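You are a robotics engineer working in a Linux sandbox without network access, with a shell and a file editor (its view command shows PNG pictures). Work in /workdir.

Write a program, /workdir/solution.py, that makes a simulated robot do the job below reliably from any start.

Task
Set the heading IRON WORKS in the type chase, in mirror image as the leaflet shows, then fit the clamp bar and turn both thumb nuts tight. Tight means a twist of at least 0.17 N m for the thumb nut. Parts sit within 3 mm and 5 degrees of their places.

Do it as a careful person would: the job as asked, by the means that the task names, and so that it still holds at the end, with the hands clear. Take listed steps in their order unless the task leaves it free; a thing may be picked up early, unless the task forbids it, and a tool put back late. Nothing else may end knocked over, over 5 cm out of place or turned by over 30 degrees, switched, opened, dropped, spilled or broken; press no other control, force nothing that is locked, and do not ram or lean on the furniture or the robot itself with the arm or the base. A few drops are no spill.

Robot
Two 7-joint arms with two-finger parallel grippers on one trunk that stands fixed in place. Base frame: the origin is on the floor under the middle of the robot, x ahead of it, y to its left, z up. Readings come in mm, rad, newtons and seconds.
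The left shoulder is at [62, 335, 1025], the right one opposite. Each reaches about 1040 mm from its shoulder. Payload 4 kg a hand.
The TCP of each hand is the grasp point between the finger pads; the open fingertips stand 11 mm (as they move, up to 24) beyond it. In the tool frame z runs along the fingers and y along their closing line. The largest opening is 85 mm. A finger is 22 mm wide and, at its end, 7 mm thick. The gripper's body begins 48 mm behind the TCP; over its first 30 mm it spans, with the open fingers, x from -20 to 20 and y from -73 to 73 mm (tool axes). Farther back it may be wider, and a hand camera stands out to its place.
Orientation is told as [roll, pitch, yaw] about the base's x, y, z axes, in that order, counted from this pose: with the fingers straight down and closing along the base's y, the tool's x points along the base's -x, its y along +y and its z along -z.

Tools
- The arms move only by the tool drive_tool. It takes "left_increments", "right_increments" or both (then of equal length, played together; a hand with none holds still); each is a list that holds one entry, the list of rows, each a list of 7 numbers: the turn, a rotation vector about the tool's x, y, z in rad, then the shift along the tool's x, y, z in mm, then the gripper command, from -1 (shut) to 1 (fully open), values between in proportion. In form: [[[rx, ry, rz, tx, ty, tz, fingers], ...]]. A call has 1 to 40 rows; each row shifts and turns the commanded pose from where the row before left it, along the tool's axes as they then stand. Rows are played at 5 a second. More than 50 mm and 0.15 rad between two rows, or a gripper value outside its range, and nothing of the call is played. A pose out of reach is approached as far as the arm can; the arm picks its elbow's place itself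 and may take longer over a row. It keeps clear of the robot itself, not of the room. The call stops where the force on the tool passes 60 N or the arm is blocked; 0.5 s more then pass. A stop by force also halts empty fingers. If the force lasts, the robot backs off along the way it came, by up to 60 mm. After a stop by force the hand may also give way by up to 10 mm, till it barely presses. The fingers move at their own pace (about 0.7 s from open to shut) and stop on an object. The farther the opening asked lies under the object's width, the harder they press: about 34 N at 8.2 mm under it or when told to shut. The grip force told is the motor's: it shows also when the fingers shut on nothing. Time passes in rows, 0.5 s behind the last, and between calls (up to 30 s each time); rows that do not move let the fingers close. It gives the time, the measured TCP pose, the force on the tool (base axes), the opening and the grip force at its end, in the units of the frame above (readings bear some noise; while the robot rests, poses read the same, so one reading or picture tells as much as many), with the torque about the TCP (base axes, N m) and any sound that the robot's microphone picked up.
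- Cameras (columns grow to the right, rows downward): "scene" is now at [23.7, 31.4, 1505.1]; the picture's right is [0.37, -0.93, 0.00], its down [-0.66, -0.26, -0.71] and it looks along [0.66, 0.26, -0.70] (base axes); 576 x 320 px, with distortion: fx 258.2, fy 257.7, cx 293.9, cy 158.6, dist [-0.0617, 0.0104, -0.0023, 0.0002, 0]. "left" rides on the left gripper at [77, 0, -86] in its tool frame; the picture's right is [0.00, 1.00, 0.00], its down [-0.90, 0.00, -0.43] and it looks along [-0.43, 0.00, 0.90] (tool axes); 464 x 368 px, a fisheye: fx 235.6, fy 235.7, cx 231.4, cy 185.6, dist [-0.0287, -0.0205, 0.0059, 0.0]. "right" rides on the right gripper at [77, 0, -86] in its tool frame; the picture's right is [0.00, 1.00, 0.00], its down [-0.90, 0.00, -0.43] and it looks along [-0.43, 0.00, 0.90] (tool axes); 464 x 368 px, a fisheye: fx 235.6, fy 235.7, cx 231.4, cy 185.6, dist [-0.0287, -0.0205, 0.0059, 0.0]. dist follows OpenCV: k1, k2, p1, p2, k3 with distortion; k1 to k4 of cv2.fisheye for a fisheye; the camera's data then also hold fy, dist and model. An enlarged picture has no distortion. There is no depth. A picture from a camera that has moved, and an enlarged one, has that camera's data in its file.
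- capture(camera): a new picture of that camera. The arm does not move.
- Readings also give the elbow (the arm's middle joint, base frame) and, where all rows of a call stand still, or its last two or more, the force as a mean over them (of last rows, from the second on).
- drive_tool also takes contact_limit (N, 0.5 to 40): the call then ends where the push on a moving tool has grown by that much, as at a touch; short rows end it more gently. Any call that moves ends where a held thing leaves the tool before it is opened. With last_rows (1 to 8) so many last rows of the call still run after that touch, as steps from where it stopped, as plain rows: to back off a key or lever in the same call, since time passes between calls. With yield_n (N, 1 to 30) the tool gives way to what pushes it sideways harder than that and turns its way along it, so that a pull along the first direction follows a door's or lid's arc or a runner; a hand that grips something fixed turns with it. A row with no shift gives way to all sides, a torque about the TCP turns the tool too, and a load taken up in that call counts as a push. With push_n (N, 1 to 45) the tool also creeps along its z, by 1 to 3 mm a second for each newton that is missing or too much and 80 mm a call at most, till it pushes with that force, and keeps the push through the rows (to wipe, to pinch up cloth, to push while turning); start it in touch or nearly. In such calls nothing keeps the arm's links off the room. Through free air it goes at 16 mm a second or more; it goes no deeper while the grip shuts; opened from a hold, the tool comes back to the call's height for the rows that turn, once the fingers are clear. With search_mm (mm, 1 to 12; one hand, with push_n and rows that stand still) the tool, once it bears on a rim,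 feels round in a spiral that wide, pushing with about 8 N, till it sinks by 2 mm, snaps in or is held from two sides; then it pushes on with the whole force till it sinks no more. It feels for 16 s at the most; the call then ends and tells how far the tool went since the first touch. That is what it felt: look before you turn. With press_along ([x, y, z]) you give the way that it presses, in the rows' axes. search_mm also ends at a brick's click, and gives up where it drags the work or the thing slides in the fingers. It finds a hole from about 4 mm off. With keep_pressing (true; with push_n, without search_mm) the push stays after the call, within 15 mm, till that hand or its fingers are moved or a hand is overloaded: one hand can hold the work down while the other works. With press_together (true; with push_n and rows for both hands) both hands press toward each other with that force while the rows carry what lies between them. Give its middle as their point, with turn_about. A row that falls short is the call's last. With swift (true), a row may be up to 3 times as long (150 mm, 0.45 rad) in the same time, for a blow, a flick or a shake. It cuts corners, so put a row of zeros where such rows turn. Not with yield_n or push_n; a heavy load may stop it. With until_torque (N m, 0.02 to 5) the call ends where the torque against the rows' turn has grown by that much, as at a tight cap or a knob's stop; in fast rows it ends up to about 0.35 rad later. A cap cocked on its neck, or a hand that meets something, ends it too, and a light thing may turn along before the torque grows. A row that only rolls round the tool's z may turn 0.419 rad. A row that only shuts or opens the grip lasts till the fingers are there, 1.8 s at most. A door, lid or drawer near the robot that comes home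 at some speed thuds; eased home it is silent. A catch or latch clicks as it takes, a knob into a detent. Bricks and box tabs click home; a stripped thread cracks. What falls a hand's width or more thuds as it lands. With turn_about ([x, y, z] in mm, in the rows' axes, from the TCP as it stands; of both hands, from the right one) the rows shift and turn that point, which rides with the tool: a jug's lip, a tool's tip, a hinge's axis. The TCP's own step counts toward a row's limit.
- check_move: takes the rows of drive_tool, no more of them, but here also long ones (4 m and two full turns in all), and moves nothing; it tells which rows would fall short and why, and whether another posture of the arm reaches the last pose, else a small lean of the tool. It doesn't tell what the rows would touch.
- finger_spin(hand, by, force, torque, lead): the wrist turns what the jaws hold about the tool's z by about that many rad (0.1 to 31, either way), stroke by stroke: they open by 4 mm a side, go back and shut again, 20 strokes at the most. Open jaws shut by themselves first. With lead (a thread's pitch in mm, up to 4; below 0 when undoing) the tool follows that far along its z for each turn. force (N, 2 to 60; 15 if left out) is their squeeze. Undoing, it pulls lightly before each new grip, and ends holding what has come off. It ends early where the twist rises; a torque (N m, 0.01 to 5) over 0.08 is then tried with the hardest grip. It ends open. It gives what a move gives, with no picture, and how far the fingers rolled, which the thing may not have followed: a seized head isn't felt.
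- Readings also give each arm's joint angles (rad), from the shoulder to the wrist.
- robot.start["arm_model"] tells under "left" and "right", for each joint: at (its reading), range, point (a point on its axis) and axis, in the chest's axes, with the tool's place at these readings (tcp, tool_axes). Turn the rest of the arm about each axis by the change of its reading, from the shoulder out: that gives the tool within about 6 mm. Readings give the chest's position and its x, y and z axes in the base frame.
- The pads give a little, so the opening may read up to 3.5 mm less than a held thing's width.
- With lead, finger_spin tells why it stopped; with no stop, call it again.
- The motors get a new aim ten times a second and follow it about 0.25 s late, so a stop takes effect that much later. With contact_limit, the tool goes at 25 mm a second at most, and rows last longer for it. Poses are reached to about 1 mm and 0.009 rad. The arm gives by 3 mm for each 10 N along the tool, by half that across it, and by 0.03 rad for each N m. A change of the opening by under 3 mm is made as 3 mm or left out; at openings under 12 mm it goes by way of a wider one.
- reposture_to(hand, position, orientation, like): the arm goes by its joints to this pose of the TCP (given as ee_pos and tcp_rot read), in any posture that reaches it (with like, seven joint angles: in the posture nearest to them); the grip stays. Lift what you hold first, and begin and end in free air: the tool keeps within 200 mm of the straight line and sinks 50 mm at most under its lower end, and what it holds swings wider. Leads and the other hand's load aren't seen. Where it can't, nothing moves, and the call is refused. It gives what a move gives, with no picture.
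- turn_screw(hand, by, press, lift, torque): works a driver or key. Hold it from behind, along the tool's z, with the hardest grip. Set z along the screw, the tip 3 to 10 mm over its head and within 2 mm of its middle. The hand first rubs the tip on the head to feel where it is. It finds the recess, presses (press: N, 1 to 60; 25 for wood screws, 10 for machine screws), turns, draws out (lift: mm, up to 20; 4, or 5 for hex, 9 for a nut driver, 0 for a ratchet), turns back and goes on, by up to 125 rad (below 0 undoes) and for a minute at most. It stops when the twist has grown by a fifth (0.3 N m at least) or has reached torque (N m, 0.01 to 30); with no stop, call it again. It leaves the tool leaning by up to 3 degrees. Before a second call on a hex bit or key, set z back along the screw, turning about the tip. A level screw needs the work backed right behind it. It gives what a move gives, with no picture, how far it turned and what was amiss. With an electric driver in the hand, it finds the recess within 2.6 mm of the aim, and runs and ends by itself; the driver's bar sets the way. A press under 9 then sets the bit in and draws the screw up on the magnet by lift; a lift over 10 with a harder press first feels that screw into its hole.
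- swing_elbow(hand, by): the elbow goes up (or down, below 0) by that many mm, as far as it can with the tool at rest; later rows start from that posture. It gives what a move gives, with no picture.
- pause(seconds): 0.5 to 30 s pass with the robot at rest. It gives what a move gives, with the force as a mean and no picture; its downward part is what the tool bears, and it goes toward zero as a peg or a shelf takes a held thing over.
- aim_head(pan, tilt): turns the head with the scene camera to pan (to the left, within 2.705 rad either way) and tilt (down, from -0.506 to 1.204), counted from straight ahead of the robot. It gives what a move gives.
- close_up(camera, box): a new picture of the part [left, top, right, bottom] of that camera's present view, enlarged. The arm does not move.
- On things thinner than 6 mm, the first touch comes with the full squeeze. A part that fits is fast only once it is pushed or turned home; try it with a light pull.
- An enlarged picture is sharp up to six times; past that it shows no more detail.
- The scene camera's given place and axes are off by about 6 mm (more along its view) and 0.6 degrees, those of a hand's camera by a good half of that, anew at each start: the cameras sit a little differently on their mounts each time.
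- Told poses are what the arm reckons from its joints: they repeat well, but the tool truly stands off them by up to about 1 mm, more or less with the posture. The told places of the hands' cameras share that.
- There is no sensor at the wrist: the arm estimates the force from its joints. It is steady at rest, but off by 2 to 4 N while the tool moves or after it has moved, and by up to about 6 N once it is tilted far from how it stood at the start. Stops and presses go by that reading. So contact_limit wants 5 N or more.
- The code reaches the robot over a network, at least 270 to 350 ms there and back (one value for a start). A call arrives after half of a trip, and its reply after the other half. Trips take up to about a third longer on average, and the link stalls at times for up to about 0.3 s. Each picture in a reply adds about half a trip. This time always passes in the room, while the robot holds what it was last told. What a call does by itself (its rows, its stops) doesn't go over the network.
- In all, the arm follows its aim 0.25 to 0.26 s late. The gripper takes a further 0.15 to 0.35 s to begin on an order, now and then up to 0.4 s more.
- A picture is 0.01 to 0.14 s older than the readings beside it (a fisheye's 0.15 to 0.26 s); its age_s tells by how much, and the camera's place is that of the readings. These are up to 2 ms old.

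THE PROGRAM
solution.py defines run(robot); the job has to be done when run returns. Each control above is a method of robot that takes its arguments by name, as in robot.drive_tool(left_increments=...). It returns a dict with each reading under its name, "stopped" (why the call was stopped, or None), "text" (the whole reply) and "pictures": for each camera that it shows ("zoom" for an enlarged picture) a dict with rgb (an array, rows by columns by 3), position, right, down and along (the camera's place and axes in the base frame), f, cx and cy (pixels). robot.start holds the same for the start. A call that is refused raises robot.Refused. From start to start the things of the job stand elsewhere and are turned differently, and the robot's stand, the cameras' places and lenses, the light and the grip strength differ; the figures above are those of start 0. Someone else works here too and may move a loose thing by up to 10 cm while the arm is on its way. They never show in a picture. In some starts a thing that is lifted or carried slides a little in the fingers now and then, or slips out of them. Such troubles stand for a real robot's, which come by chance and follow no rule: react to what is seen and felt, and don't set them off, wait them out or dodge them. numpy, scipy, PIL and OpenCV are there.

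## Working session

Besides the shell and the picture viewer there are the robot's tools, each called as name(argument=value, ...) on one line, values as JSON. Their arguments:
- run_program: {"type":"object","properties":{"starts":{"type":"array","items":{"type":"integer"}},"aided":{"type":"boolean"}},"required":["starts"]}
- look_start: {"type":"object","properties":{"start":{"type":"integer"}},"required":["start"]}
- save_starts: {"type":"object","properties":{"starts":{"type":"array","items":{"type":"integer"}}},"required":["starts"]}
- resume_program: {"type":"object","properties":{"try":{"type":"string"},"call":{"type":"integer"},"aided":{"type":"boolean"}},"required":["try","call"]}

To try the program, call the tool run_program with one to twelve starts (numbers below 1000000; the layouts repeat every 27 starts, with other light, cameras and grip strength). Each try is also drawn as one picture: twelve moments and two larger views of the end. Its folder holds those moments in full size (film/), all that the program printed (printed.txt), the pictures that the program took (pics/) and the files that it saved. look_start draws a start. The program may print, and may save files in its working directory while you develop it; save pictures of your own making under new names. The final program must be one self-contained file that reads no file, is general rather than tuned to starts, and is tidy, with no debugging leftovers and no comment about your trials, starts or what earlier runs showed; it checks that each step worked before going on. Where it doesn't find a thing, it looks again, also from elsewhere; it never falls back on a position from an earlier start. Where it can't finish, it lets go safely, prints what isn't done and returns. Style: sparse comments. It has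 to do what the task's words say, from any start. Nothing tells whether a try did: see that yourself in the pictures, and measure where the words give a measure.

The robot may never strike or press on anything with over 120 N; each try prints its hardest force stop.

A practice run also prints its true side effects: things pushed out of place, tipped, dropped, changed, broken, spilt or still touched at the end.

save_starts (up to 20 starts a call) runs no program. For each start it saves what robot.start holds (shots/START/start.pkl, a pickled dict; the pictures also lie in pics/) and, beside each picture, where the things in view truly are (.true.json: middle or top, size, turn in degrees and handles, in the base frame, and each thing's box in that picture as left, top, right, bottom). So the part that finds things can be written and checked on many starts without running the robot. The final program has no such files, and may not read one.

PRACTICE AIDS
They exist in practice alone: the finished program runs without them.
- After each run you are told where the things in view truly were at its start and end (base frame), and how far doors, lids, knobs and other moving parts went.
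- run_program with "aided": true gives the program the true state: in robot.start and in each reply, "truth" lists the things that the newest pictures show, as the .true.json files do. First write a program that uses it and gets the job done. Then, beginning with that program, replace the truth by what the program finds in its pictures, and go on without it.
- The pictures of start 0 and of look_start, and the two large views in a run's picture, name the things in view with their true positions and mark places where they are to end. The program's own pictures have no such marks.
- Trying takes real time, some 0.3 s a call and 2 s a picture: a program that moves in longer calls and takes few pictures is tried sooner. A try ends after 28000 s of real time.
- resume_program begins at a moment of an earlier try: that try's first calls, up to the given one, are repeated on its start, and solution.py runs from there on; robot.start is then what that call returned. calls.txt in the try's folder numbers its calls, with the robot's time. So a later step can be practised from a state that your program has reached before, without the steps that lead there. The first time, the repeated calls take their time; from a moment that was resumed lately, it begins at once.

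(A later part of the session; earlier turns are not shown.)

run_program(starts=[124,119,127,111], aided=true)

```text
start 124: the program ran to its end; ended at 1031 s after 444 calls; force stops 0; side effects: none; picture: runs/027_start124/film.png
truly, at the start (base frame, mm): type chase middle [691.0, 238.0, 755.0], turned -97.0 degrees; spacing block middle [551.0, -27.0, 749.0], turned 157.0 degrees; letter i block middle [627.0, 546.0, 752.0], turned -137.0 degrees; letter r block middle [813.0, 311.0, 752.0], turned 97.0 degrees; letter o block middle [556.0, 127.0, 752.0], turned -84.0 degrees; letter n block middle [604.0, 466.0, 752.0], turned 151.0 degrees; spacing block middle [733.0, 484.0, 749.0], turned -158.0 degrees; letter w block middle [572.0, 226.0, 752.0], turned 107.0 degrees; letter o block middle [669.0, 394.0, 752.0], turned -22.0 degrees; letter r block middle [760.0, 397.0, 752.0], turned -32.0 degrees; letter k block middle [583.0, 295.0, 752.0], turned 28.0 degrees; letter s block middle [536.0, 475.0, 752.0], turned -15.0 degrees; clamp bar middle [580.0, -152.0, 745.0], turned 167.0 degrees; thumb nut middle [633.0, 89.0, 746.0], turned -20.0 degrees; thumb nut middle [694.0, -33.0, 746.0], turned -128.0 degrees; letter e block middle [690.0, 560.0, 752.0], turned -90.0 degrees
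truly, at the end (base frame, mm): type chase middle [691.0, 238.0, 755.0], turned -97.0 degrees; spacing block middle [592.0, 399.0, 755.0], turned -9.0 degrees; letter i block middle [706.0, 176.0, 762.0], turned 83.0 degrees; letter r block middle [813.0, 311.0, 752.0], turned 97.0 degrees; letter o block middle [711.0, 217.0, 762.0], turned 83.0 degrees; letter n block middle [714.0, 244.0, 762.0], turned -97.0 degrees; spacing block middle [704.0, 160.0, 759.0], turned 83.0 degrees; letter w block middle [572.0, 226.0, 752.0], turned 107.0 degrees; letter o block middle [711.0, 428.0, 753.0], turned -97.0 degrees; letter r block middle [708.0, 193.0, 762.0], turned -97.0 degrees; letter k block middle [583.0, 295.0, 752.0], turned 28.0 degrees; letter s block middle [536.0, 475.0, 752.0], turned -15.0 degrees; clamp bar middle [580.0, -152.0, 745.0], turned 167.0 degrees; thumb nut middle [633.0, 89.0, 746.0], turned -20.0 degrees; thumb nut middle [694.0, -33.0, 746.0], turned -128.0 degrees; chalk pack middle [670.0, -515.0, 750.0], turned 0.0 degrees
spacer in line 1: it slipped out of the fingers; trying again
I in line 1: it slipped out of the fingers; trying again
O in line 1: it slipped out of the fingers; trying again
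N in line 1: it slipped out of the fingers; trying again
spacer in line 1: it slipped out of the fingers; trying again
spacer in line 1: the fingers did not close on it; trying again
spacer in line 1: the fingers did not close on it; trying again
spacer in line 1: the fingers did not close on it; trying again
spacer in line 1: the fingers did not close on it; trying again
spacer in line 1: the fingers did not close on it; trying again
spacer in line 1: the fingers did not close on it; trying again
spacer in line 1: the fingers did not close on it; trying again
spacer in line 1: the fingers did not close on it; trying again
spacer in line 1: the fingers did not close on it; trying again
Not done: spacer in line 1, W in line 2, O in line 2, R in line 2, K in line 2, S in line 2, clamp bar, thumb nut 1, thumb nut 2

start 119: the program ran to its end; ended at 1060 s after 412 calls; force stops 0; side effects: none; picture: runs/027_start119/film.png
truly, at the start (base frame, mm): type chase middle [666.0, 256.0, 755.0], turned 102.0 degrees; spacing block middle [795.0, 129.0, 749.0], turned 52.0 degrees; letter i block middle [809.0, 380.0, 752.0], turned 84.0 degrees; letter r block middle [640.0, 606.0, 752.0], turned -70.0 degrees; letter o block middle [782.0, 237.0, 752.0], turned 151.0 degrees; letter n block middle [636.0, 513.0, 752.0], turned -85.0 degrees; spacing block middle [590.0, 621.0, 749.0], turned -165.0 degrees; letter w block middle [776.0, -87.0, 752.0], turned 81.0 degrees; letter o block middle [732.0, 428.0, 752.0], turned 67.0 degrees; letter r block middle [547.0, 477.0, 752.0], turned 83.0 degrees; letter k block middle [552.0, 101.0, 752.0], turned -43.0 degrees; letter s block middle [723.0, 482.0, 752.0], turned 73.0 degrees; clamp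 bar middle [642.0, 4.0, 745.0], turned 14.0 degrees; thumb nut middle [649.0, -115.0, 746.0], turned 60.0 degrees; thumb nut middle [553.0, 34.0, 746.0], turned 128.0 degrees; letter e block middle [690.0, 560.0, 752.0], turned -90.0 degrees
truly, at the end (base frame, mm): type chase middle [666.0, 256.0, 755.0], turned 102.0 degrees; spacing block middle [795.0, 129.0, 749.0], turned 52.0 degrees; letter i block middle [569.0, 206.0, 746.0], turned -75.0 degrees; letter r block middle [640.0, 606.0, 752.0], turned -70.0 degrees; letter o block middle [782.0, 237.0, 752.0], turned 151.0 degrees; letter n block middle [636.0, 513.0, 752.0], turned -85.0 degrees; spacing block middle [628.0, 326.0, 759.0], turned -78.0 degrees; letter w block middle [776.0, -87.0, 752.0], turned 81.0 degrees; letter o block middle [732.0, 428.0, 752.0], turned 67.0 degrees; letter r block middle [547.0, 477.0, 752.0], turned 83.0 degrees; letter k block middle [552.0, 101.0, 752.0], turned -43.0 degrees; letter s block middle [723.0, 482.0, 752.0], turned 73.0 degrees; clamp bar middle [642.0, 4.0, 745.0], turned 14.0 degrees; thumb nut middle [649.0, -115.0, 746.0], turned 60.0 degrees; thumb nut middle [553.0, 34.0, 746.0], turned 128.0 degrees; chalk pack middle [670.0, -515.0, 750.0], turned 0.0 degrees
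I in line 1: it slipped out of the fingers; trying again
I in line 1: it could not be picked up; trying again
I in line 1: the fingers did not close on it; trying again
I in line 1: the fingers did not close on it; trying again
I in line 1: the fingers did not close on it; trying again
I in line 1: the fingers did not close on it; trying again
I in line 1: the fingers did not close on it; trying again
I in line 1: the fingers did not close on it; trying again
I in line 1: the fingers did not close on it; trying again
I in line 1: the fingers did not close on it; trying again
Not done: I in line 1, R in line 1, O in line 1, N in line 1, spacer in line 1, W in line 2, O in line 2, R in line 2, K in line 2, S in line 2, clamp bar, thumb nut 1, thumb nut 2

start 127: the program ran to its end; ended at 978 s after 366 calls; force stops 0; side effects: none; picture: runs/027_start127/film.png
truly, at the start (base frame, mm): type chase middle [643.0, 242.0, 755.0], turned -154.0 degrees; spacing block middle [661.0, 63.0, 749.0], turned -75.0 degrees; letter i block middle [716.0, 408.0, 752.0], turned -33.0 degrees; letter r block middle [637.0, 383.0, 752.0], turned -90.0 degrees; letter o block middle [571.0, 115.0, 752.0], turned 77.0 degrees; letter n block middle [635.0, 541.0, 752.0], turned 98.0 degrees; spacing block middle [738.0, 506.0, 749.0], turned -38.0 degrees; letter w block middle [648.0, -47.0, 752.0], turned -13.0 degrees; letter o block middle [718.0, 456.0, 752.0], turned -74.0 degrees; letter r block middle [668.0, 660.0, 752.0], turned 138.0 degrees; letter k block middle [721.0, 98.0, 752.0], turned 18.0 degrees; letter s block middle [562.0, 412.0, 752.0], turned 84.0 degrees; clamp bar middle [771.0, 1.0, 745.0], turned 117.0 degrees; thumb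 nut middle [772.0, -110.0, 746.0], turned -71.0 degrees; thumb nut middle [661.0, 3.0, 746.0], turned 18.0 degrees; letter e block middle [690.0, 610.0, 752.0], turned -90.0 degrees
truly, at the end (base frame, mm): type chase middle [643.0, 242.0, 755.0], turned -154.0 degrees; spacing block middle [584.0, 188.0, 759.0], turned 26.0 degrees; letter i block middle [664.0, 83.0, 746.0], turned -91.0 degrees; letter r block middle [637.0, 383.0, 752.0], turned -90.0 degrees; letter o block middle [571.0, 115.0, 752.0], turned 77.0 degrees; letter n block middle [635.0, 541.0, 752.0], turned 98.0 degrees; spacing block middle [527.0, 326.0, 755.0], turned 28.0 degrees; letter w block middle [648.0, -47.0, 752.0], turned -13.0 degrees; letter o block middle [718.0, 456.0, 752.0], turned -74.0 degrees; letter r block middle [668.0, 660.0, 752.0], turned 138.0 degrees; letter k block middle [721.0, 98.0, 752.0], turned 18.0 degrees; letter s block middle [562.0, 412.0, 752.0], turned 84.0 degrees; clamp bar middle [771.0, 1.0, 745.0], turned 117.0 degrees; thumb nut middle [772.0, -110.0, 746.0], turned -71.0 degrees; thumb nut middle [661.0, 3.0, 746.0], turned 18.0 degrees; chalk pack middle [670.0, -465.0, 750.0], turned 0.0 degrees
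spacer in line 1: it slipped out of the fingers; trying again
I in line 1: it slipped out of the fingers; trying again
I in line 1: the fingers did not close on it; trying again
I in line 1: the fingers did not close on it; trying again
I in line 1: the fingers did not close on it; trying again
I in line 1: the fingers did not close on it; trying again
I in line 1: the fingers did not close on it; trying again
I in line 1: it could not be picked up; trying again
I in line 1: the fingers did not close on it; trying again
I in line 1: the fingers did not close on it; trying again
I in line 1: the fingers did not close on it; trying again
Not done: I in line 1, R in line 1, O in line 1, N in line 1, spacer in line 1, W in line 2, O in line 2, R in line 2, K in line 2, S in line 2, clamp bar, thumb nut 1, thumb nut 2

start 111: the program ran to its end; ended at 2612 s after 847 calls; force stops 0; side effects: none; picture: runs/027_start111/film.png
truly, at the start (base frame, mm): type chase middle [720.0, 246.0, 755.0], turned -90.0 degrees; spacing block middle [625.0, 349.0, 749.0], turned 125.0 degrees; letter i block middle [715.0, 402.0, 752.0], turned 106.0 degrees; letter r block middle [679.0, 447.0, 752.0], turned 83.0 degrees; letter o block middle [556.0, -5.0, 752.0], turned 124.0 degrees; letter n block middle [677.0, 611.0, 752.0], turned -66.0 degrees; spacing block middle [818.0, 415.0, 749.0], turned -98.0 degrees; letter w block middle [821.0, 231.0, 752.0], turned 66.0 degrees; letter o block middle [552.0, 317.0, 752.0], turned 20.0 degrees; letter r block middle [564.0, 375.0, 752.0], turned 111.0 degrees; letter k block middle [746.0, 101.0, 752.0], turned 61.0 degrees; letter s block middle [754.0, 455.0, 752.0], turned -6.0 degrees; clamp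 bar middle [662.0, -6.0, 745.0], turned 152.0 degrees; thumb nut middle [637.0, 100.0, 746.0], turned 39.0 degrees; thumb nut middle [671.0, -183.0, 746.0], turned -166.0 degrees; letter e block middle [690.0, 560.0, 752.0], turned -90.0 degrees
truly, at the end (base frame, mm): type chase middle [720.0, 246.0, 755.0], turned -90.0 degrees; spacing block middle [743.0, 170.0, 759.0], turned -90.0 degrees; letter i block middle [743.0, 186.0, 762.0], turned 90.0 degrees; letter r block middle [697.0, 233.0, 762.0], turned -90.0 degrees; letter o block middle [742.0, 228.0, 762.0], turned 90.0 degrees; letter n block middle [743.0, 255.0, 762.0], turned 90.0 degrees; spacing block middle [742.0, 278.0, 759.0], turned -90.0 degrees; letter w block middle [697.0, 178.0, 762.0], turned -90.0 degrees; letter o block middle [697.0, 209.0, 762.0], turned 90.0 degrees; letter r block middle [742.0, 203.0, 762.0], turned -90.0 degrees; letter k block middle [697.0, 256.0, 762.0], turned -90.0 degrees; letter s block middle [698.0, 279.0, 762.0], turned -90.0 degrees; clamp bar middle [721.0, 311.0, 766.0], turned -90.0 degrees; thumb nut middle [637.0, 100.0, 746.0], turned 39.0 degrees; thumb nut middle [671.0, -183.0, 746.0], turned -166.0 degrees; chalk pack middle [670.0, -515.0, 750.0], turned 0.0 degrees
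I in line 1: it slipped out of the fingers; trying again
R in line 1: it slipped out of the fingers; trying again
O in line 1: it slipped out of the fingers; trying again
N in line 1: it slipped out of the fingers; trying again
W in line 2: it slipped out of the fingers; trying again
O in line 2: it slipped out of the fingers; trying again
O in line 2: there is no way to move it; trying again
O in line 2: there is no way to move it; trying again
O in line 2: there is no way to move it; trying again
O in line 2: there is no way to move it; trying again
O in line 2: there is no way to move it; trying again
O in line 2: there is no way to move it; trying again
O in line 2: the fingers did not close on it; trying again
O in line 2: there is no way to move it; trying again
R in line 2: it slipped out of the fingers; trying again
K in line 2: it slipped out of the fingers; trying again
K in line 2: the fingers did not close on it; trying again
S in line 2: it slipped out of the fingers; trying again
clamp bar: it slipped out of the fingers; trying again
clamp bar: there is no way to move it; trying again
clamp bar: there is no way to move it; trying again
clamp bar: there is no way to move it; trying again
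clamp bar: there is no way to move it; trying again
clamp bar: there is no way to move it; trying again
clamp bar: there is no way to move it; trying again
clamp bar: there is no way to move it; trying again
clamp bar: there is no way to move it; trying again
clamp bar: there is no way to move it; trying again
Not done: clamp bar, thumb nut 1, thumb nut 2
```

```bash
cd /workdir; for s in 124 119; do echo == $s; grep -n "STEP\|DROP\|TRUTH\|PICKED\|PRINT\|LOSE\|LOCATE\|SEEK\|RECHECK\|fingers<pick" runs/027_start$s/trace.txt | cut -c1-260 | tail -75; done
```

```text
== 124
401:DROP moving spacer in line 1 20.996223841091002
405:LOSE ('spacer', 707.9, 266.9, 795.0, 'up', -0.0, 0.0, 1.0, 'yaw', -91, 'q', 0.88)
408:TRUTH spacer [([676.0, 260.0, 765.0], 'in chase', [-18.4, -19.4, 24.8], -8.0, 'tilt', 90), ([704.0, 160.0, 759.0], 'in chase', [77.2, 21.1, 18.8], 83.0, 'tilt', 0)]
409:PRINT spacer in line 1: it slipped out of the fingers; trying again
421:LOCATE spacer ('spacer', 677.5, 260.3, 764.0, 'up', -0.0, 1.0, -0.0, 'yaw', -8, 'q', 0.77)
422:TRUTH spacer [([676.0, 260.0, 765.0], 'in chase', [-18.4, -19.0, 24.7], -8.0, 'tilt', 90), ([704.0, 160.0, 759.0], 'in chase', [77.2, 21.7, 18.7], 83.0, 'tilt', 0)]
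423:SEEK [('spacer', 677.5, 260.3, 764.0, 'up', -0.0, 1.0, -0.0, 'yaw', -8, 'q', 0.77)]
426:RECHECK True ('spacer', 677.5, 260.3, 764.0, 'up', -0.0, 1.0, -0.0, 'yaw', -8, 'q', 0.77) left 12.0
429:308 fingers<pick<shift<put_right l t 744.8 [676.8, 259.3, 790.3] F [0.9, -0.5, 0.3] op 19.2 q7 -0.1 
430:PICKED ('spacer', 677.5, 260.3, 764.0, 'up', -0.0, 1.0, -0.0, 'yaw', -8, 'q', 0.77) left 18.999999999999996 [-0. -0. -0.]
435:LOSE ('spacer', 592.4, 399.3, 755.3, 'up', 0.0, 1.0, -0.0, 'yaw', -8, 'q', 0.6)
439:SEEK [('spacer', 597.6, 397.9, 749.8, 'up', 0.0, 0.0, 1.0, 'yaw', 82, 'q', 0.66)]
450:STEP spacer in line 1
453:RECHECK True ('spacer', 591.8, 399.0, 749.8, 'up', 0.0, 0.0, 1.0, 'yaw', -8, 'q', 0.61) left 12.0
457:325 fingers<pick<take<_f l t 779.2 [593.5, 398.3, 775.7] F [0.4, -0.5, -0.1] op 19.6 q7 -0.0 
458:326 fingers<pick<take<_f l t 780.8 [593.5, 398.2, 775.7] F [0.4, -0.4, -0.2] op 42.4 q7 -0.0 
459:LOSE ('spacer', 591.8, 399.0, 749.8, 'up', 0.0, 0.0, 1.0, 'yaw', -8, 'q', 0.61)
460:PRINT spacer in line 1: the fingers did not close on it; trying again
464:SEEK [('spacer', 597.5, 399.7, 749.8, 'up', 0.0, 0.0, 1.0, 'yaw', 84, 'q', 0.62)]
475:STEP spacer in line 1
478:RECHECK True ('spacer', 592.0, 398.4, 749.8, 'up', 0.0, 0.0, 1.0, 'yaw', 169, 'q', 0.6) left 12.0
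482:339 fingers<pick<take<_f l t 807.4 [588.5, 398.4, 776.1] F [1.3, 0.0, -0.3] op 20.0 q7 -0.1 
483:340 fingers<pick<take<_f l t 808.8 [588.5, 398.4, 776.1] F [1.2, -0.2, -0.3] op 42.0 q7 -0.1 
484:LOSE ('spacer', 592.0, 398.4, 749.8, 'up', 0.0, 0.0, 1.0, 'yaw', 169, 'q', 0.6)
485:PRINT spacer in line 1: the fingers did not close on it; trying again
489:SEEK [('spacer', 594.5, 397.3, 749.8, 'up', 0.0, 0.0, 1.0, 'yaw', 81, 'q', 0.63)]
500:STEP spacer in line 1
503:RECHECK True ('spacer', 591.4, 399.0, 749.8, 'up', 0.0, 0.0, 1.0, 'yaw', -9, 'q', 0.62) left 12.0
507:353 fingers<pick<take<_f l t 836.1 [587.8, 398.9, 776.0] F [1.8, 0.3, -0.9] op 20.4 q7 -0.1 
508:354 fingers<pick<take<_f l t 837.6 [587.8, 398.9, 776.0] F [1.9, 0.2, -0.9] op 42.4 q7 -0.1 
509:LOSE ('spacer', 591.4, 399.0, 749.8, 'up', 0.0, 0.0, 1.0, 'yaw', -9, 'q', 0.62)
510:PRINT spacer in line 1: the fingers did not close on it; trying again
514:SEEK [('spacer', 597.4, 397.7, 749.8, 'up', 0.0, 0.0, 1.0, 'yaw', 80, 'q', 0.68)]
525:STEP spacer in line 1
528:RECHECK True ('spacer', 592.7, 399.2, 749.8, 'up', 0.0, 0.0, 1.0, 'yaw', 166, 'q', 0.61) left 12.0
532:367 fingers<pick<take<_f l t 863.3 [588.9, 399.3, 776.3] F [1.4, -0.1, 1.2] op 20.0 q7 -0.1 
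533:368 fingers<pick<take<_f l t 864.7 [588.9, 399.3, 776.3] F [1.6, 0.0, 1.2] op 42.0 q7 -0.1 
534:LOSE ('spacer', 592.7, 399.2, 749.8, 'up', 0.0, 0.0, 1.0, 'yaw', 166, 'q', 0.61)
535:PRINT spacer in line 1: the fingers did not close on it; trying again
539:SEEK [('spacer', 597.8, 398.9, 749.8, 'up', 0.0, 0.0, 1.0, 'yaw', 79, 'q', 0.67)]
550:STEP spacer in line 1
553:RECHECK True ('spacer', 592.5, 399.5, 749.8, 'up', 0.0, 0.0, 1.0, 'yaw', -7, 'q', 0.62) left 12.0
557:381 fingers<pick<take<_f l t 895.7 [593.7, 399.1, 776.8] F [1.9, 0.1, 0.6] op 19.6 q7 -0.3 
558:382 fingers<pick<take<_f l t 897.2 [593.7, 399.1, 776.8] F [1.8, 0.2, 0.6] op 41.6 q7 -0.3 
559:LOSE ('spacer', 592.5, 399.5, 749.8, 'up', 0.0, 0.0, 1.0, 'yaw', -7, 'q', 0.62)
560:PRINT spacer in line 1: the fingers did not close on it; trying again
564:SEEK [('spacer', 595.1, 398.4, 749.8, 'up', 0.0, 0.0, 1.0, 'yaw', 82, 'q', 0.69)]
575:STEP spacer in line 1
578:RECHECK True ('spacer', 592.8, 399.4, 749.8, 'up', 0.0, 0.0, 1.0, 'yaw', 167, 'q', 0.62) left 12.0
582:395 fingers<pick<take<_f l t 923.9 [594.3, 399.6, 775.9] F [1.9, 0.8, 1.0] op 20.0 q7 -0.2 
583:396 fingers<pick<take<_f l t 925.5 [594.3, 399.6, 775.9] F [1.7, 0.8, 1.1] op 42.0 q7 -0.2 
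584:LOSE ('spacer', 592.8, 399.4, 749.8, 'up', 0.0, 0.0, 1.0, 'yaw', 167, 'q', 0.62)
585:PRINT spacer in line 1: the fingers did not close on it; trying again
589:SEEK [('spacer', 598.5, 400.5, 749.8, 'up', 0.0, 0.0, 1.0, 'yaw', 80, 'q', 0.67)]
600:STEP spacer in line 1
603:RECHECK True ('spacer', 592.5, 400.6, 749.8, 'up', 0.0, 0.0, 1.0, 'yaw', -10, 'q', 0.67) left 12.0
607:409 fingers<pick<take<_f l t 956.1 [593.8, 399.8, 775.9] F [2.0, -0.3, 0.4] op 20.4 q7 -0.3 
608:410 fingers<pick<take<_f l t 957.5 [593.8, 399.8, 775.9] F [2.1, -0.3, 0.4] op 42.4 q7 -0.3 
609:LOSE ('spacer', 592.5, 400.6, 749.8, 'up', 0.0, 0.0, 1.0, 'yaw', -10, 'q', 0.67)
610:PRINT spacer in line 1: the fingers did not close on it; trying again
614:SEEK [('spacer', 598.2, 399.5, 749.8, 'up', 0.0, 0.0, 1.0, 'yaw', 79, 'q', 0.67)]
625:STEP spacer in line 1
628:RECHECK True ('spacer', 593.3, 400.9, 749.8, 'up', 0.0, 0.0, 1.0, 'yaw', -6, 'q', 0.59) left 12.0
632:423 fingers<pick<take<_f l t 988.0 [588.9, 400.9, 776.1] F [0.9, 0.1, 0.0] op 19.6 q7 -0.4 
633:424 fingers<pick<take<_f l t 989.6 [588.9, 400.9, 776.1] F [0.9, 0.0, 0.0] op 42.4 q7 -0.4 
634:LOSE ('spacer', 593.3, 400.9, 749.8, 'up', 0.0, 0.0, 1.0, 'yaw', -6, 'q', 0.59)
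635:PRINT spacer in line 1: the fingers did not close on it; trying again
639:SEEK [('spacer', 598.5, 399.9, 749.8, 'up', 0.0, 0.0, 1.0, 'yaw', 82, 'q', 0.66)]
650:STEP spacer in line 1
653:RECHECK True ('spacer', 592.6, 399.4, 749.8, 'up', 0.0, 0.0, 1.0, 'yaw', 171, 'q', 0.6) left 12.0
657:437 fingers<pick<take<_f l t 1015.7 [593.9, 398.9, 775.9] F [2.7, 0.4, 0.5] op 20.4 q7 -0.4 
658:438 fingers<pick<take<_f l t 1017.1 [593.9, 399.0, 775.9] F [2.7, 0.4, 0.4] op 42.4 q7 -0.4 
659:LOSE ('spacer', 592.6, 399.4, 749.8, 'up', 0.0, 0.0, 1.0, 'yaw', 171, 'q', 0.6)
660:PRINT spacer in line 1: the fingers did not close on it; trying again
673:PRINT Not done: spacer in line 1, W in line 2, O in line 2, R in line 2, K in line 2, S in line 2, clamp bar, thumb nut 1, thumb nut 2
== 119
331:LOCATE I ('I', 550.2, 191.5, 746.5, 'up', -0.98, -0.02, 0.2, 'yaw', 94, 'q', 0.67)
332:TRUTH I [([552.0, 189.0, 746.0], 'in chase', [-42.9, 124.2, 6.3], -81.0, 'tilt', 90)]
333:SEEK [('I', 550.2, 191.5, 746.5, 'up', -0.98, -0.02, 0.2, 'yaw', 94, 'q', 0.67)]
336:RECHECK True ('I', 550.2, 191.3, 746.5, 'up', -0.98, -0.02, 0.2, 'yaw', 94, 'q', 0.67) left 12.0
339:272 fingers<pick<shift<take l t 729.6 [551.3, 189.1, 765.9] F [-1.7, 1.5, -0.8] op 30.0 q7 -2.1 
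340:PICKED ('I', 550.2, 191.3, 746.5, 'up', -0.98, -0.02, 0.2, 'yaw', 94, 'q', 0.67) left 30.0 [ 0.02  0.11 -0.  ]
345:LOSE ('I', 549.7, 206.6, 746.3, 'up', -1.0, -0.0, 0.0, 'yaw', 56, 'q', 0.6)
347:PRINT I in line 1: it could not be picked up; trying again
350:SEEK [('I', 551.7, 190.5, 749.8, 'up', 0.0, 0.0, 1.0, 'yaw', 100, 'q', 0.61)]
357:STEP I in line 1
360:RECHECK True ('I', 553.4, 186.6, 749.8, 'up', 0.0, 0.0, 1.0, 'yaw', 100, 'q', 0.72) left 12.0
364:289 fingers<pick<take<_f l t 771.0 [555.7, 179.0, 774.8] F [-3.3, 1.0, -1.1] op 19.9 q7 -2.0 
365:290 fingers<pick<take<_f l t 772.6 [555.7, 179.1, 774.7] F [-3.3, 0.9, -1.1] op 42.0 q7 -2.0 
366:LOSE ('I', 553.4, 186.6, 749.8, 'up', 0.0, 0.0, 1.0, 'yaw', 100, 'q', 0.72)
367:PRINT I in line 1: the fingers did not close on it; trying again
371:SEEK [('I', 552.9, 192.2, 749.8, 'up', 0.0, 0.0, 1.0, 'yaw', 100, 'q', 0.61)]
378:STEP I in line 1
381:RECHECK True ('I', 553.8, 185.9, 749.8, 'up', 0.0, 0.0, 1.0, 'yaw', 100, 'q', 0.61) left 12.0
385:303 fingers<pick<take<_f l t 807.1 [555.6, 179.0, 775.5] F [-0.9, 1.2, -2.2] op 19.6 q7 -2.1 
386:304 fingers<pick<take<_f l t 808.6 [555.6, 179.0, 775.5] F [-0.9, 1.2, -2.2] op 41.7 q7 -2.1 
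387:LOSE ('I', 553.8, 185.9, 749.8, 'up', 0.0, 0.0, 1.0, 'yaw', 100, 'q', 0.61)
388:PRINT I in line 1: the fingers did not close on it; trying again
392:SEEK [('I', 552.4, 191.0, 749.8, 'up', 0.0, 0.0, 1.0, 'yaw', 100, 'q', 0.62)]
399:STEP I in line 1
402:RECHECK False ('I', 552.4, 191.0, 749.8, 'up', 0.0, 0.0, 1.0, 'yaw', 100, 'q', 0.62) left 12.0
405:SEEK [('I', 553.6, 191.6, 749.8, 'up', 0.0, 0.0, 1.0, 'yaw', 101, 'q', 0.65)]
408:RECHECK True ('I', 554.3, 185.7, 749.8, 'up', 0.0, 0.0, 1.0, 'yaw', 106, 'q', 0.66) left 12.0
412:321 fingers<pick<take<_f l t 845.8 [554.0, 190.4, 776.8] F [-1.0, 1.6, 1.5] op 19.9 q7 0.4 
413:322 fingers<pick<take<_f l t 847.4 [553.1, 190.8, 775.4] F [-2.0, 0.4, -1.4] op 42.0 q7 0.4 
414:LOSE ('I', 554.3, 185.7, 749.8, 'up', 0.0, 0.0, 1.0, 'yaw', 106, 'q', 0.66)
415:PRINT I in line 1: the fingers did not close on it; trying again
419:SEEK [('I', 551.6, 190.5, 749.8, 'up', 0.0, 0.0, 1.0, 'yaw', 100, 'q', 0.61)]
426:STEP I in line 1
429:RECHECK True ('I', 553.3, 187.6, 749.8, 'up', 0.0, 0.0, 1.0, 'yaw', 101, 'q', 0.74) left 12.0
433:335 fingers<pick<take<_f l t 875.2 [555.5, 180.9, 775.2] F [-1.4, 2.2, -0.7] op 19.9 q7 0.4 
434:336 fingers<pick<take<_f l t 876.8 [555.5, 180.9, 775.1] F [-1.4, 2.1, -0.7] op 42.0 q7 0.4 
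435:LOSE ('I', 553.3, 187.6, 749.8, 'up', 0.0, 0.0, 1.0, 'yaw', 101, 'q', 0.74)
436:PRINT I in line 1: the fingers did not close on it; trying again
440:SEEK [('I', 552.4, 192.4, 749.8, 'up', 0.0, 0.0, 1.0, 'yaw', 101, 'q', 0.6)]
447:STEP I in line 1
450:RECHECK True ('I', 554.1, 185.1, 749.8, 'up', 0.0, 0.0, 1.0, 'yaw', 101, 'q', 0.6) left 12.0
453:348 fingers<pick<take<_f l t 903.9 [553.9, 189.5, 776.6] F [-1.3, -0.1, -0.1] op 20.4 q7 0.4 
454:349 fingers<pick<take<_f l t 905.3 [553.7, 189.6, 775.4] F [-1.0, -0.4, -2.7] op 42.3 q7 0.4 
455:LOSE ('I', 554.1, 185.1, 749.8, 'up', 0.0, 0.0, 1.0, 'yaw', 101, 'q', 0.6)
456:PRINT I in line 1: the fingers did not close on it; trying again
460:SEEK [('I', 558.2, 191.6, 749.8, 'up', 0.0, 0.0, 1.0, 'yaw', 102, 'q', 0.61)]
467:STEP I in line 1
470:RECHECK True ('I', 558.9, 185.9, 749.8, 'up', 0.0, 0.0, 1.0, 'yaw', 101, 'q', 0.7) left 12.0
474:362 fingers<pick<take<_f l t 933.2 [561.1, 178.9, 774.6] F [-2.4, 0.3, -2.1] op 19.9 q7 0.4 
475:363 fingers<pick<take<_f l t 934.7 [561.1, 179.0, 774.6] F [-2.4, 0.3, -2.1] op 42.0 q7 0.4 
476:LOSE ('I', 558.9, 185.9, 749.8, 'up', 0.0, 0.0, 1.0, 'yaw', 101, 'q', 0.7)
477:PRINT I in line 1: the fingers did not close on it; trying again
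481:SEEK [('I', 558.1, 192.8, 749.8, 'up', 0.0, 0.0, 1.0, 'yaw', 101, 'q', 0.67)]
488:STEP I in line 1
491:RECHECK False ('I', 558.1, 192.8, 749.8, 'up', 0.0, 0.0, 1.0, 'yaw', 101, 'q', 0.67) left 12.0
494:SEEK [('I', 557.3, 192.7, 749.8, 'up', 0.0, 0.0, 1.0, 'yaw', 102, 'q', 0.65)]
497:RECHECK False ('I', 557.3, 192.7, 749.8, 'up', 0.0, 0.0, 1.0, 'yaw', 102, 'q', 0.65) left 12.0
500:SEEK [('I', 557.3, 192.6, 749.8, 'up', 0.0, 0.0, 1.0, 'yaw', 102, 'q', 0.69)]
503:RECHECK False ('I', 557.3, 192.6, 749.8, 'up', 0.0, 0.0, 1.0, 'yaw', 102, 'q', 0.69) left 12.0
506:SEEK [('I', 559.4, 193.2, 749.8, 'up', 0.0, 0.0, 1.0, 'yaw', 103, 'q', 0.65)]
509:RECHECK False ('I', 559.4, 193.2, 749.8, 'up', 0.0, 0.0, 1.0, 'yaw', 103, 'q', 0.65) left 12.0
512:SEEK [('I', 557.5, 193.0, 749.8, 'up', 0.0, 0.0, 1.0, 'yaw', 101, 'q', 0.65)]
515:RECHECK True ('I', 558.9, 185.8, 749.8, 'up', 0.0, 0.0, 1.0, 'yaw', 101, 'q', 0.61) left 12.0
519:392 fingers<pick<take<_f l t 1013.7 [559.0, 190.7, 776.7] F [-2.7, 1.0, 2.9] op 19.6 q7 -2.2 
520:393 fingers<pick<take<_f l t 1015.3 [558.8, 190.9, 774.5] F [-1.9, 0.8, -1.0] op 42.3 q7 -2.2 
521:LOSE ('I', 558.9, 185.8, 749.8, 'up', 0.0, 0.0, 1.0, 'yaw', 101, 'q', 0.61)
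522:PRINT I in line 1: the fingers did not close on it; trying again
526:SEEK [('I', 565.6, 194.4, 749.8, 'up', 0.0, 0.0, 1.0, 'yaw', 104, 'q', 0.64)]
533:STEP I in line 1
536:RECHECK True ('I', 565.8, 190.0, 749.8, 'up', 0.0, 0.0, 1.0, 'yaw', 103, 'q', 0.71) left 12.0
539:405 fingers<pick<take<_f l t 1043.9 [565.2, 194.8, 776.5] F [-1.2, -0.4, 3.4] op 19.9 q7 0.4 
540:406 fingers<pick<take<_f l t 1045.5 [565.0, 194.7, 774.5] F [0.5, -0.4, -0.8] op 42.0 q7 0.4 
541:LOSE ('I', 565.8, 190.0, 749.8, 'up', 0.0, 0.0, 1.0, 'yaw', 103, 'q', 0.71)
542:PRINT I in line 1: the fingers did not close on it; trying again
551:PRINT Not done: I in line 1, R in line 1, O in line 1, N in line 1, spacer in line 1, W in line 2, O in line 2, R in line 2, K in line 2, S in line 2, clamp bar, thumb nut 1, thumb nut 2
```

```bash
cd /workdir && f(){ grep "STEP\|DROP\|TRUTH\|PICKED\|PRINT\|LOSE\|LOCATE\|SEEK\|RECHECK\|fingers<pick" runs/027_start$1/trace.txt | grep -v "^SEEK" | cut -c1-230; }; echo 119; f 119 | head -32; echo 127; f 127 | head -40; tail -qn1 runs/027*/trace.txt
```

```text
119
STEP spacer in line 1
RECHECK True ('spacer', 589.7, 621.9, 749.3, 'up', 0.0, 0.0, 1.0, 'yaw', 15, 'q', 0.89) left 12.0
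40 fingers<pick<take<_f l t 110.7 [591.1, 621.5, 775.9] F [-1.2, 0.2, -1.4] op 30.0 q7 0.1 
PICKED ('spacer', 589.7, 621.9, 749.3, 'up', 0.0, 0.0, 1.0, 'yaw', 15, 'q', 0.89) left 30 [0. 0. 0.]
STEP I in line 1
RECHECK True ('I', 808.2, 380.2, 749.8, 'up', 0.0, 0.0, 1.0, 'yaw', 84, 'q', 0.83) left 12.0
56 fingers<pick<shift<take l t 137.7 [805.0, 380.3, 770.8] F [-1.6, 1.0, -1.8] op 13.2 q7 0.1 
PICKED ('I', 808.2, 380.2, 749.8, 'up', 0.0, 0.0, 1.0, 'yaw', 84, 'q', 0.83) left 13.0 [-0.   0.2  0. ]
RECHECK True ('I', 759.4, 357.5, 749.8, 'up', 0.0, 0.0, 1.0, 'yaw', 85, 'q', 0.75) left 12.0
66 fingers<pick<take<_f l t 155.8 [760.5, 351.7, 775.2] F [-1.3, -1.1, -0.3] op 30.0 q7 -1.4 
PICKED ('I', 759.4, 357.5, 749.8, 'up', 0.0, 0.0, 1.0, 'yaw', 85, 'q', 0.75) left 30 [-0. -0. -0.]
DROP moving I in line 1 12.208728439766038
LOSE ('I', 631.2, 309.3, 795.1, 'up', 0.0, 0.0, 1.0, 'yaw', 99, 'q', 0.75)
TRUTH I [([666.0, 266.0, 767.0], 'in chase', [8.8, -3.2, 27.4], 14.0, 'tilt', 90)]
PRINT I in line 1: it slipped out of the fingers; trying again
LOCATE I ('I', 663.8, 267.7, 766.9, 'up', -0.99, -0.01, -0.11, 'yaw', 104, 'q', 0.63)
TRUTH I [([666.0, 266.0, 767.0], 'in chase', [8.5, -3.3, 27.2], 14.0, 'tilt', 90)]
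RECHECK True ('I', 664.1, 267.9, 766.9, 'up', -0.99, -0.01, -0.11, 'yaw', 104, 'q', 0.63) left 12.0
92 fingers<pick<shift<put_right l t 218.6 [665.9, 264.5, 786.2] F [-1.0, 1.1, -0.3] op 30.0 q7 0.9 
PICKED ('I', 664.1, 267.9, 766.9, 'up', -0.99, -0.01, -0.11, 'yaw', 104, 'q', 0.63) left 30.0 [ 0.01 -0.11  0.  ]
LOSE ('I', 549.5, 207.0, 746.3, 'up', -1.0, 0.0, 0.0, 'yaw', 18, 'q', 0.6)
LOCATE I ('I', 549.9, 205.5, 745.6, 'up', -0.99, 0.01, -0.1, 'yaw', 97, 'q', 0.73)
TRUTH I [([551.0, 204.0, 746.0], 'in chase', [-28.0, 122.1, 6.1], -80.0, 'tilt', 90)]
STEP I in line 1
RECHECK True ('I', 550.0, 206.0, 745.6, 'up', -0.99, 0.01, -0.1, 'yaw', 97, 'q', 0.73) left 12.0
118 fingers<pick<shift<take l t 288.1 [551.3, 203.1, 765.5] F [-2.5, -0.3, -1.0] op 30.0 q7 0.5 
PICKED ('I', 550.0, 206.0, 745.6, 'up', -0.99, 0.01, -0.1, 'yaw', 97, 'q', 0.73) left 30.0 [-0.01 -0.11 -0.  ]
LOSE ('I', 549.5, 207.0, 746.3, 'up', -1.0, 0.0, 0.0, 'yaw', -30, 'q', 0.6)
LOCATE I ('I', 549.7, 206.2, 745.5, 'up', 0.99, 0.0, -0.1, 'yaw', -78, 'q', 0.59)
TRUTH I [([551.0, 204.0, 746.0], 'in chase', [-28.1, 122.1, 6.2], -80.0, 'tilt', 90)]
RECHECK True ('I', 549.4, 206.1, 745.5, 'up', 0.99, 0.0, -0.1, 'yaw', -78, 'q', 0.59) left 12.0
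140 fingers<pick<shift<take l t 352.1 [551.1, 206.4, 765.5] F [-2.6, -0.6, -1.1] op 30.0 q7 -1.9 
127
STEP spacer in line 1
RECHECK True ('spacer', 737.2, 508.0, 749.7, 'up', 0.0, 0.0, 1.0, 'yaw', 142, 'q', 0.81) left 12.0
26 fingers<pick<take<_f l t 88.4 [737.9, 507.3, 776.0] F [-1.2, -1.1, 0.9] op 30.0 q7 -2.1 
PICKED ('spacer', 737.2, 508.0, 749.7, 'up', 0.0, 0.0, 1.0, 'yaw', 142, 'q', 0.81) left 30 [ 0.  0. -0.]
DROP moving spacer in line 1 2.777885255349957
LOSE ('spacer', 579.3, 184.0, 794.5, 'up', 0.0, 0.0, 1.0, 'yaw', -153, 'q', 0.81)
TRUTH spacer [([661.0, 63.0, 749.0], 'in chase', [62.6, 169.9, 8.8], -75.0, 'tilt', 0), ([612.0, 198.0, 765.0], 'in chase', [47.4, 27.1, 24.8], 27.0, 'tilt', 90)]
PRINT spacer in line 1: it slipped out of the fingers; trying again
LOCATE spacer ('spacer', 611.3, 199.1, 764.4, 'up', -0.01, 1.0, -0.01, 'yaw', -152, 'q', 0.74)
TRUTH spacer [([661.0, 63.0, 749.0], 'in chase', [62.7, 169.8, 8.8], -75.0, 'tilt', 0), ([612.0, 198.0, 765.0], 'in chase', [47.4, 27.0, 24.8], 27.0, 'tilt', 90)]
RECHECK True ('spacer', 611.8, 199.2, 764.4, 'up', -0.01, 1.0, -0.01, 'yaw', -152, 'q', 0.74) left 12.0
53 fingers<pick<shift<put_right l t 158.1 [613.2, 199.8, 790.7] F [0.4, -0.7, -0.6] op 19.2 q7 -0.6 
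PICKED ('spacer', 611.8, 199.2, 764.4, 'up', -0.01, 1.0, -0.01, 'yaw', -152, 'q', 0.74) left 18.999999999999996 [ 0.01 -0.09  0.  ]
LOSE ('spacer', 527.7, 328.1, 755.2, 'up', -0.0, 1.0, -0.0, 'yaw', -152, 'q', 0.6)
STEP spacer in line 1
RECHECK True ('spacer', 661.3, 64.0, 749.7, 'up', 0.0, 0.0, 1.0, 'yaw', 105, 'q', 0.83) left 12.0
69 fingers<pick<take<_f l t 190.5 [661.3, 62.6, 776.3] F [-0.1, -0.9, -0.2] op 30.0 q7 0.7 
PICKED ('spacer', 661.3, 64.0, 749.7, 'up', 0.0, 0.0, 1.0, 'yaw', 105, 'q', 0.83) left 30 [0. 0. 0.]
STEP I in line 1
RECHECK True ('I', 715.6, 408.9, 750.2, 'up', 0.0, 0.0, 1.0, 'yaw', 147, 'q', 0.69) left 12.0
85 fingers<pick<take<_f l t 216.4 [721.4, 404.3, 775.4] F [1.2, -1.1, -1.2] op 30.0 q7 0.6 
PICKED ('I', 715.6, 408.9, 750.2, 'up', 0.0, 0.0, 1.0, 'yaw', 147, 'q', 0.69) left 30 [ 0.  0. -0.]
DROP hover I in line 1
LOSE ('I', 599.1, 196.3, 795.3, 'up', 0.0, 0.0, 1.0, 'yaw', -154, 'q', 0.69)
TRUTH I [([621.0, 206.0, 761.0], 'in chase', [35.8, 23.6, 21.1], -64.0, 'tilt', 90)]
PRINT I in line 1: it slipped out of the fingers; trying again
LOCATE I ('I', 618.7, 206.6, 761.9, 'up', 0.93, 0.32, -0.15, 'yaw', 89, 'q', 0.51)
TRUTH I [([621.0, 206.0, 761.0], 'in chase', [35.7, 23.7, 20.6], -64.0, 'tilt', 90)]
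RECHECK True ('I', 618.3, 207.2, 761.9, 'up', 0.93, 0.32, -0.15, 'yaw', 89, 'q', 0.51) left 7.0
111 fingers<pick<shift<put_right l t 279.8 [618.7, 214.1, 781.9] F [-1.3, -0.4, 3.7] op 24.0 q7 -1.6 
PICKED ('I', 618.3, 207.2, 761.9, 'up', 0.93, 0.32, -0.15, 'yaw', 89, 'q', 0.51) left 20.0 [-0.16 -0.33 -0.  ]
LOSE ('I', 647.6, 88.0, 746.7, 'up', 1.0, -0.0, 0.0, 'yaw', -81, 'q', 0.6)
LOCATE I ('I', 646.7, 85.3, 747.4, 'up', 0.97, -0.01, -0.25, 'yaw', 23, 'q', 0.59)
TRUTH I [([649.0, 85.0, 746.0], 'in chase', [64.1, 144.5, 5.7], -155.0, 'tilt', 90)]
STEP I in line 1
RECHECK True ('I', 646.5, 85.6, 747.4, 'up', 0.97, -0.01, -0.25, 'yaw', 23, 'q', 0.59) left 12.0
137 fingers<pick<shift<take l t 354.7 [649.5, 85.1, 770.3] F [0.2, -0.6, 0.4] op 30.0 q7 2.1 
PICKED ('I', 646.5, 85.6, 747.4, 'up', 0.97, -0.01, -0.25, 'yaw', 23, 'q', 0.59) left 30.0 [0.01 0.15 0.  ]
LOSE ('I', 647.8, 73.1, 746.7, 'up', 1.0, -0.0, 0.0, 'yaw', -43, 'q', 0.6)
LOCATE I ('I', 647.0, 72.2, 747.6, 'up', -0.98, -0.02, 0.19, 'yaw', -160, 'q', 0.55)
real 5264 cpu 2220
real 1939 cpu 266
real 1898 cpu 225
real 1661 cpu 233
```

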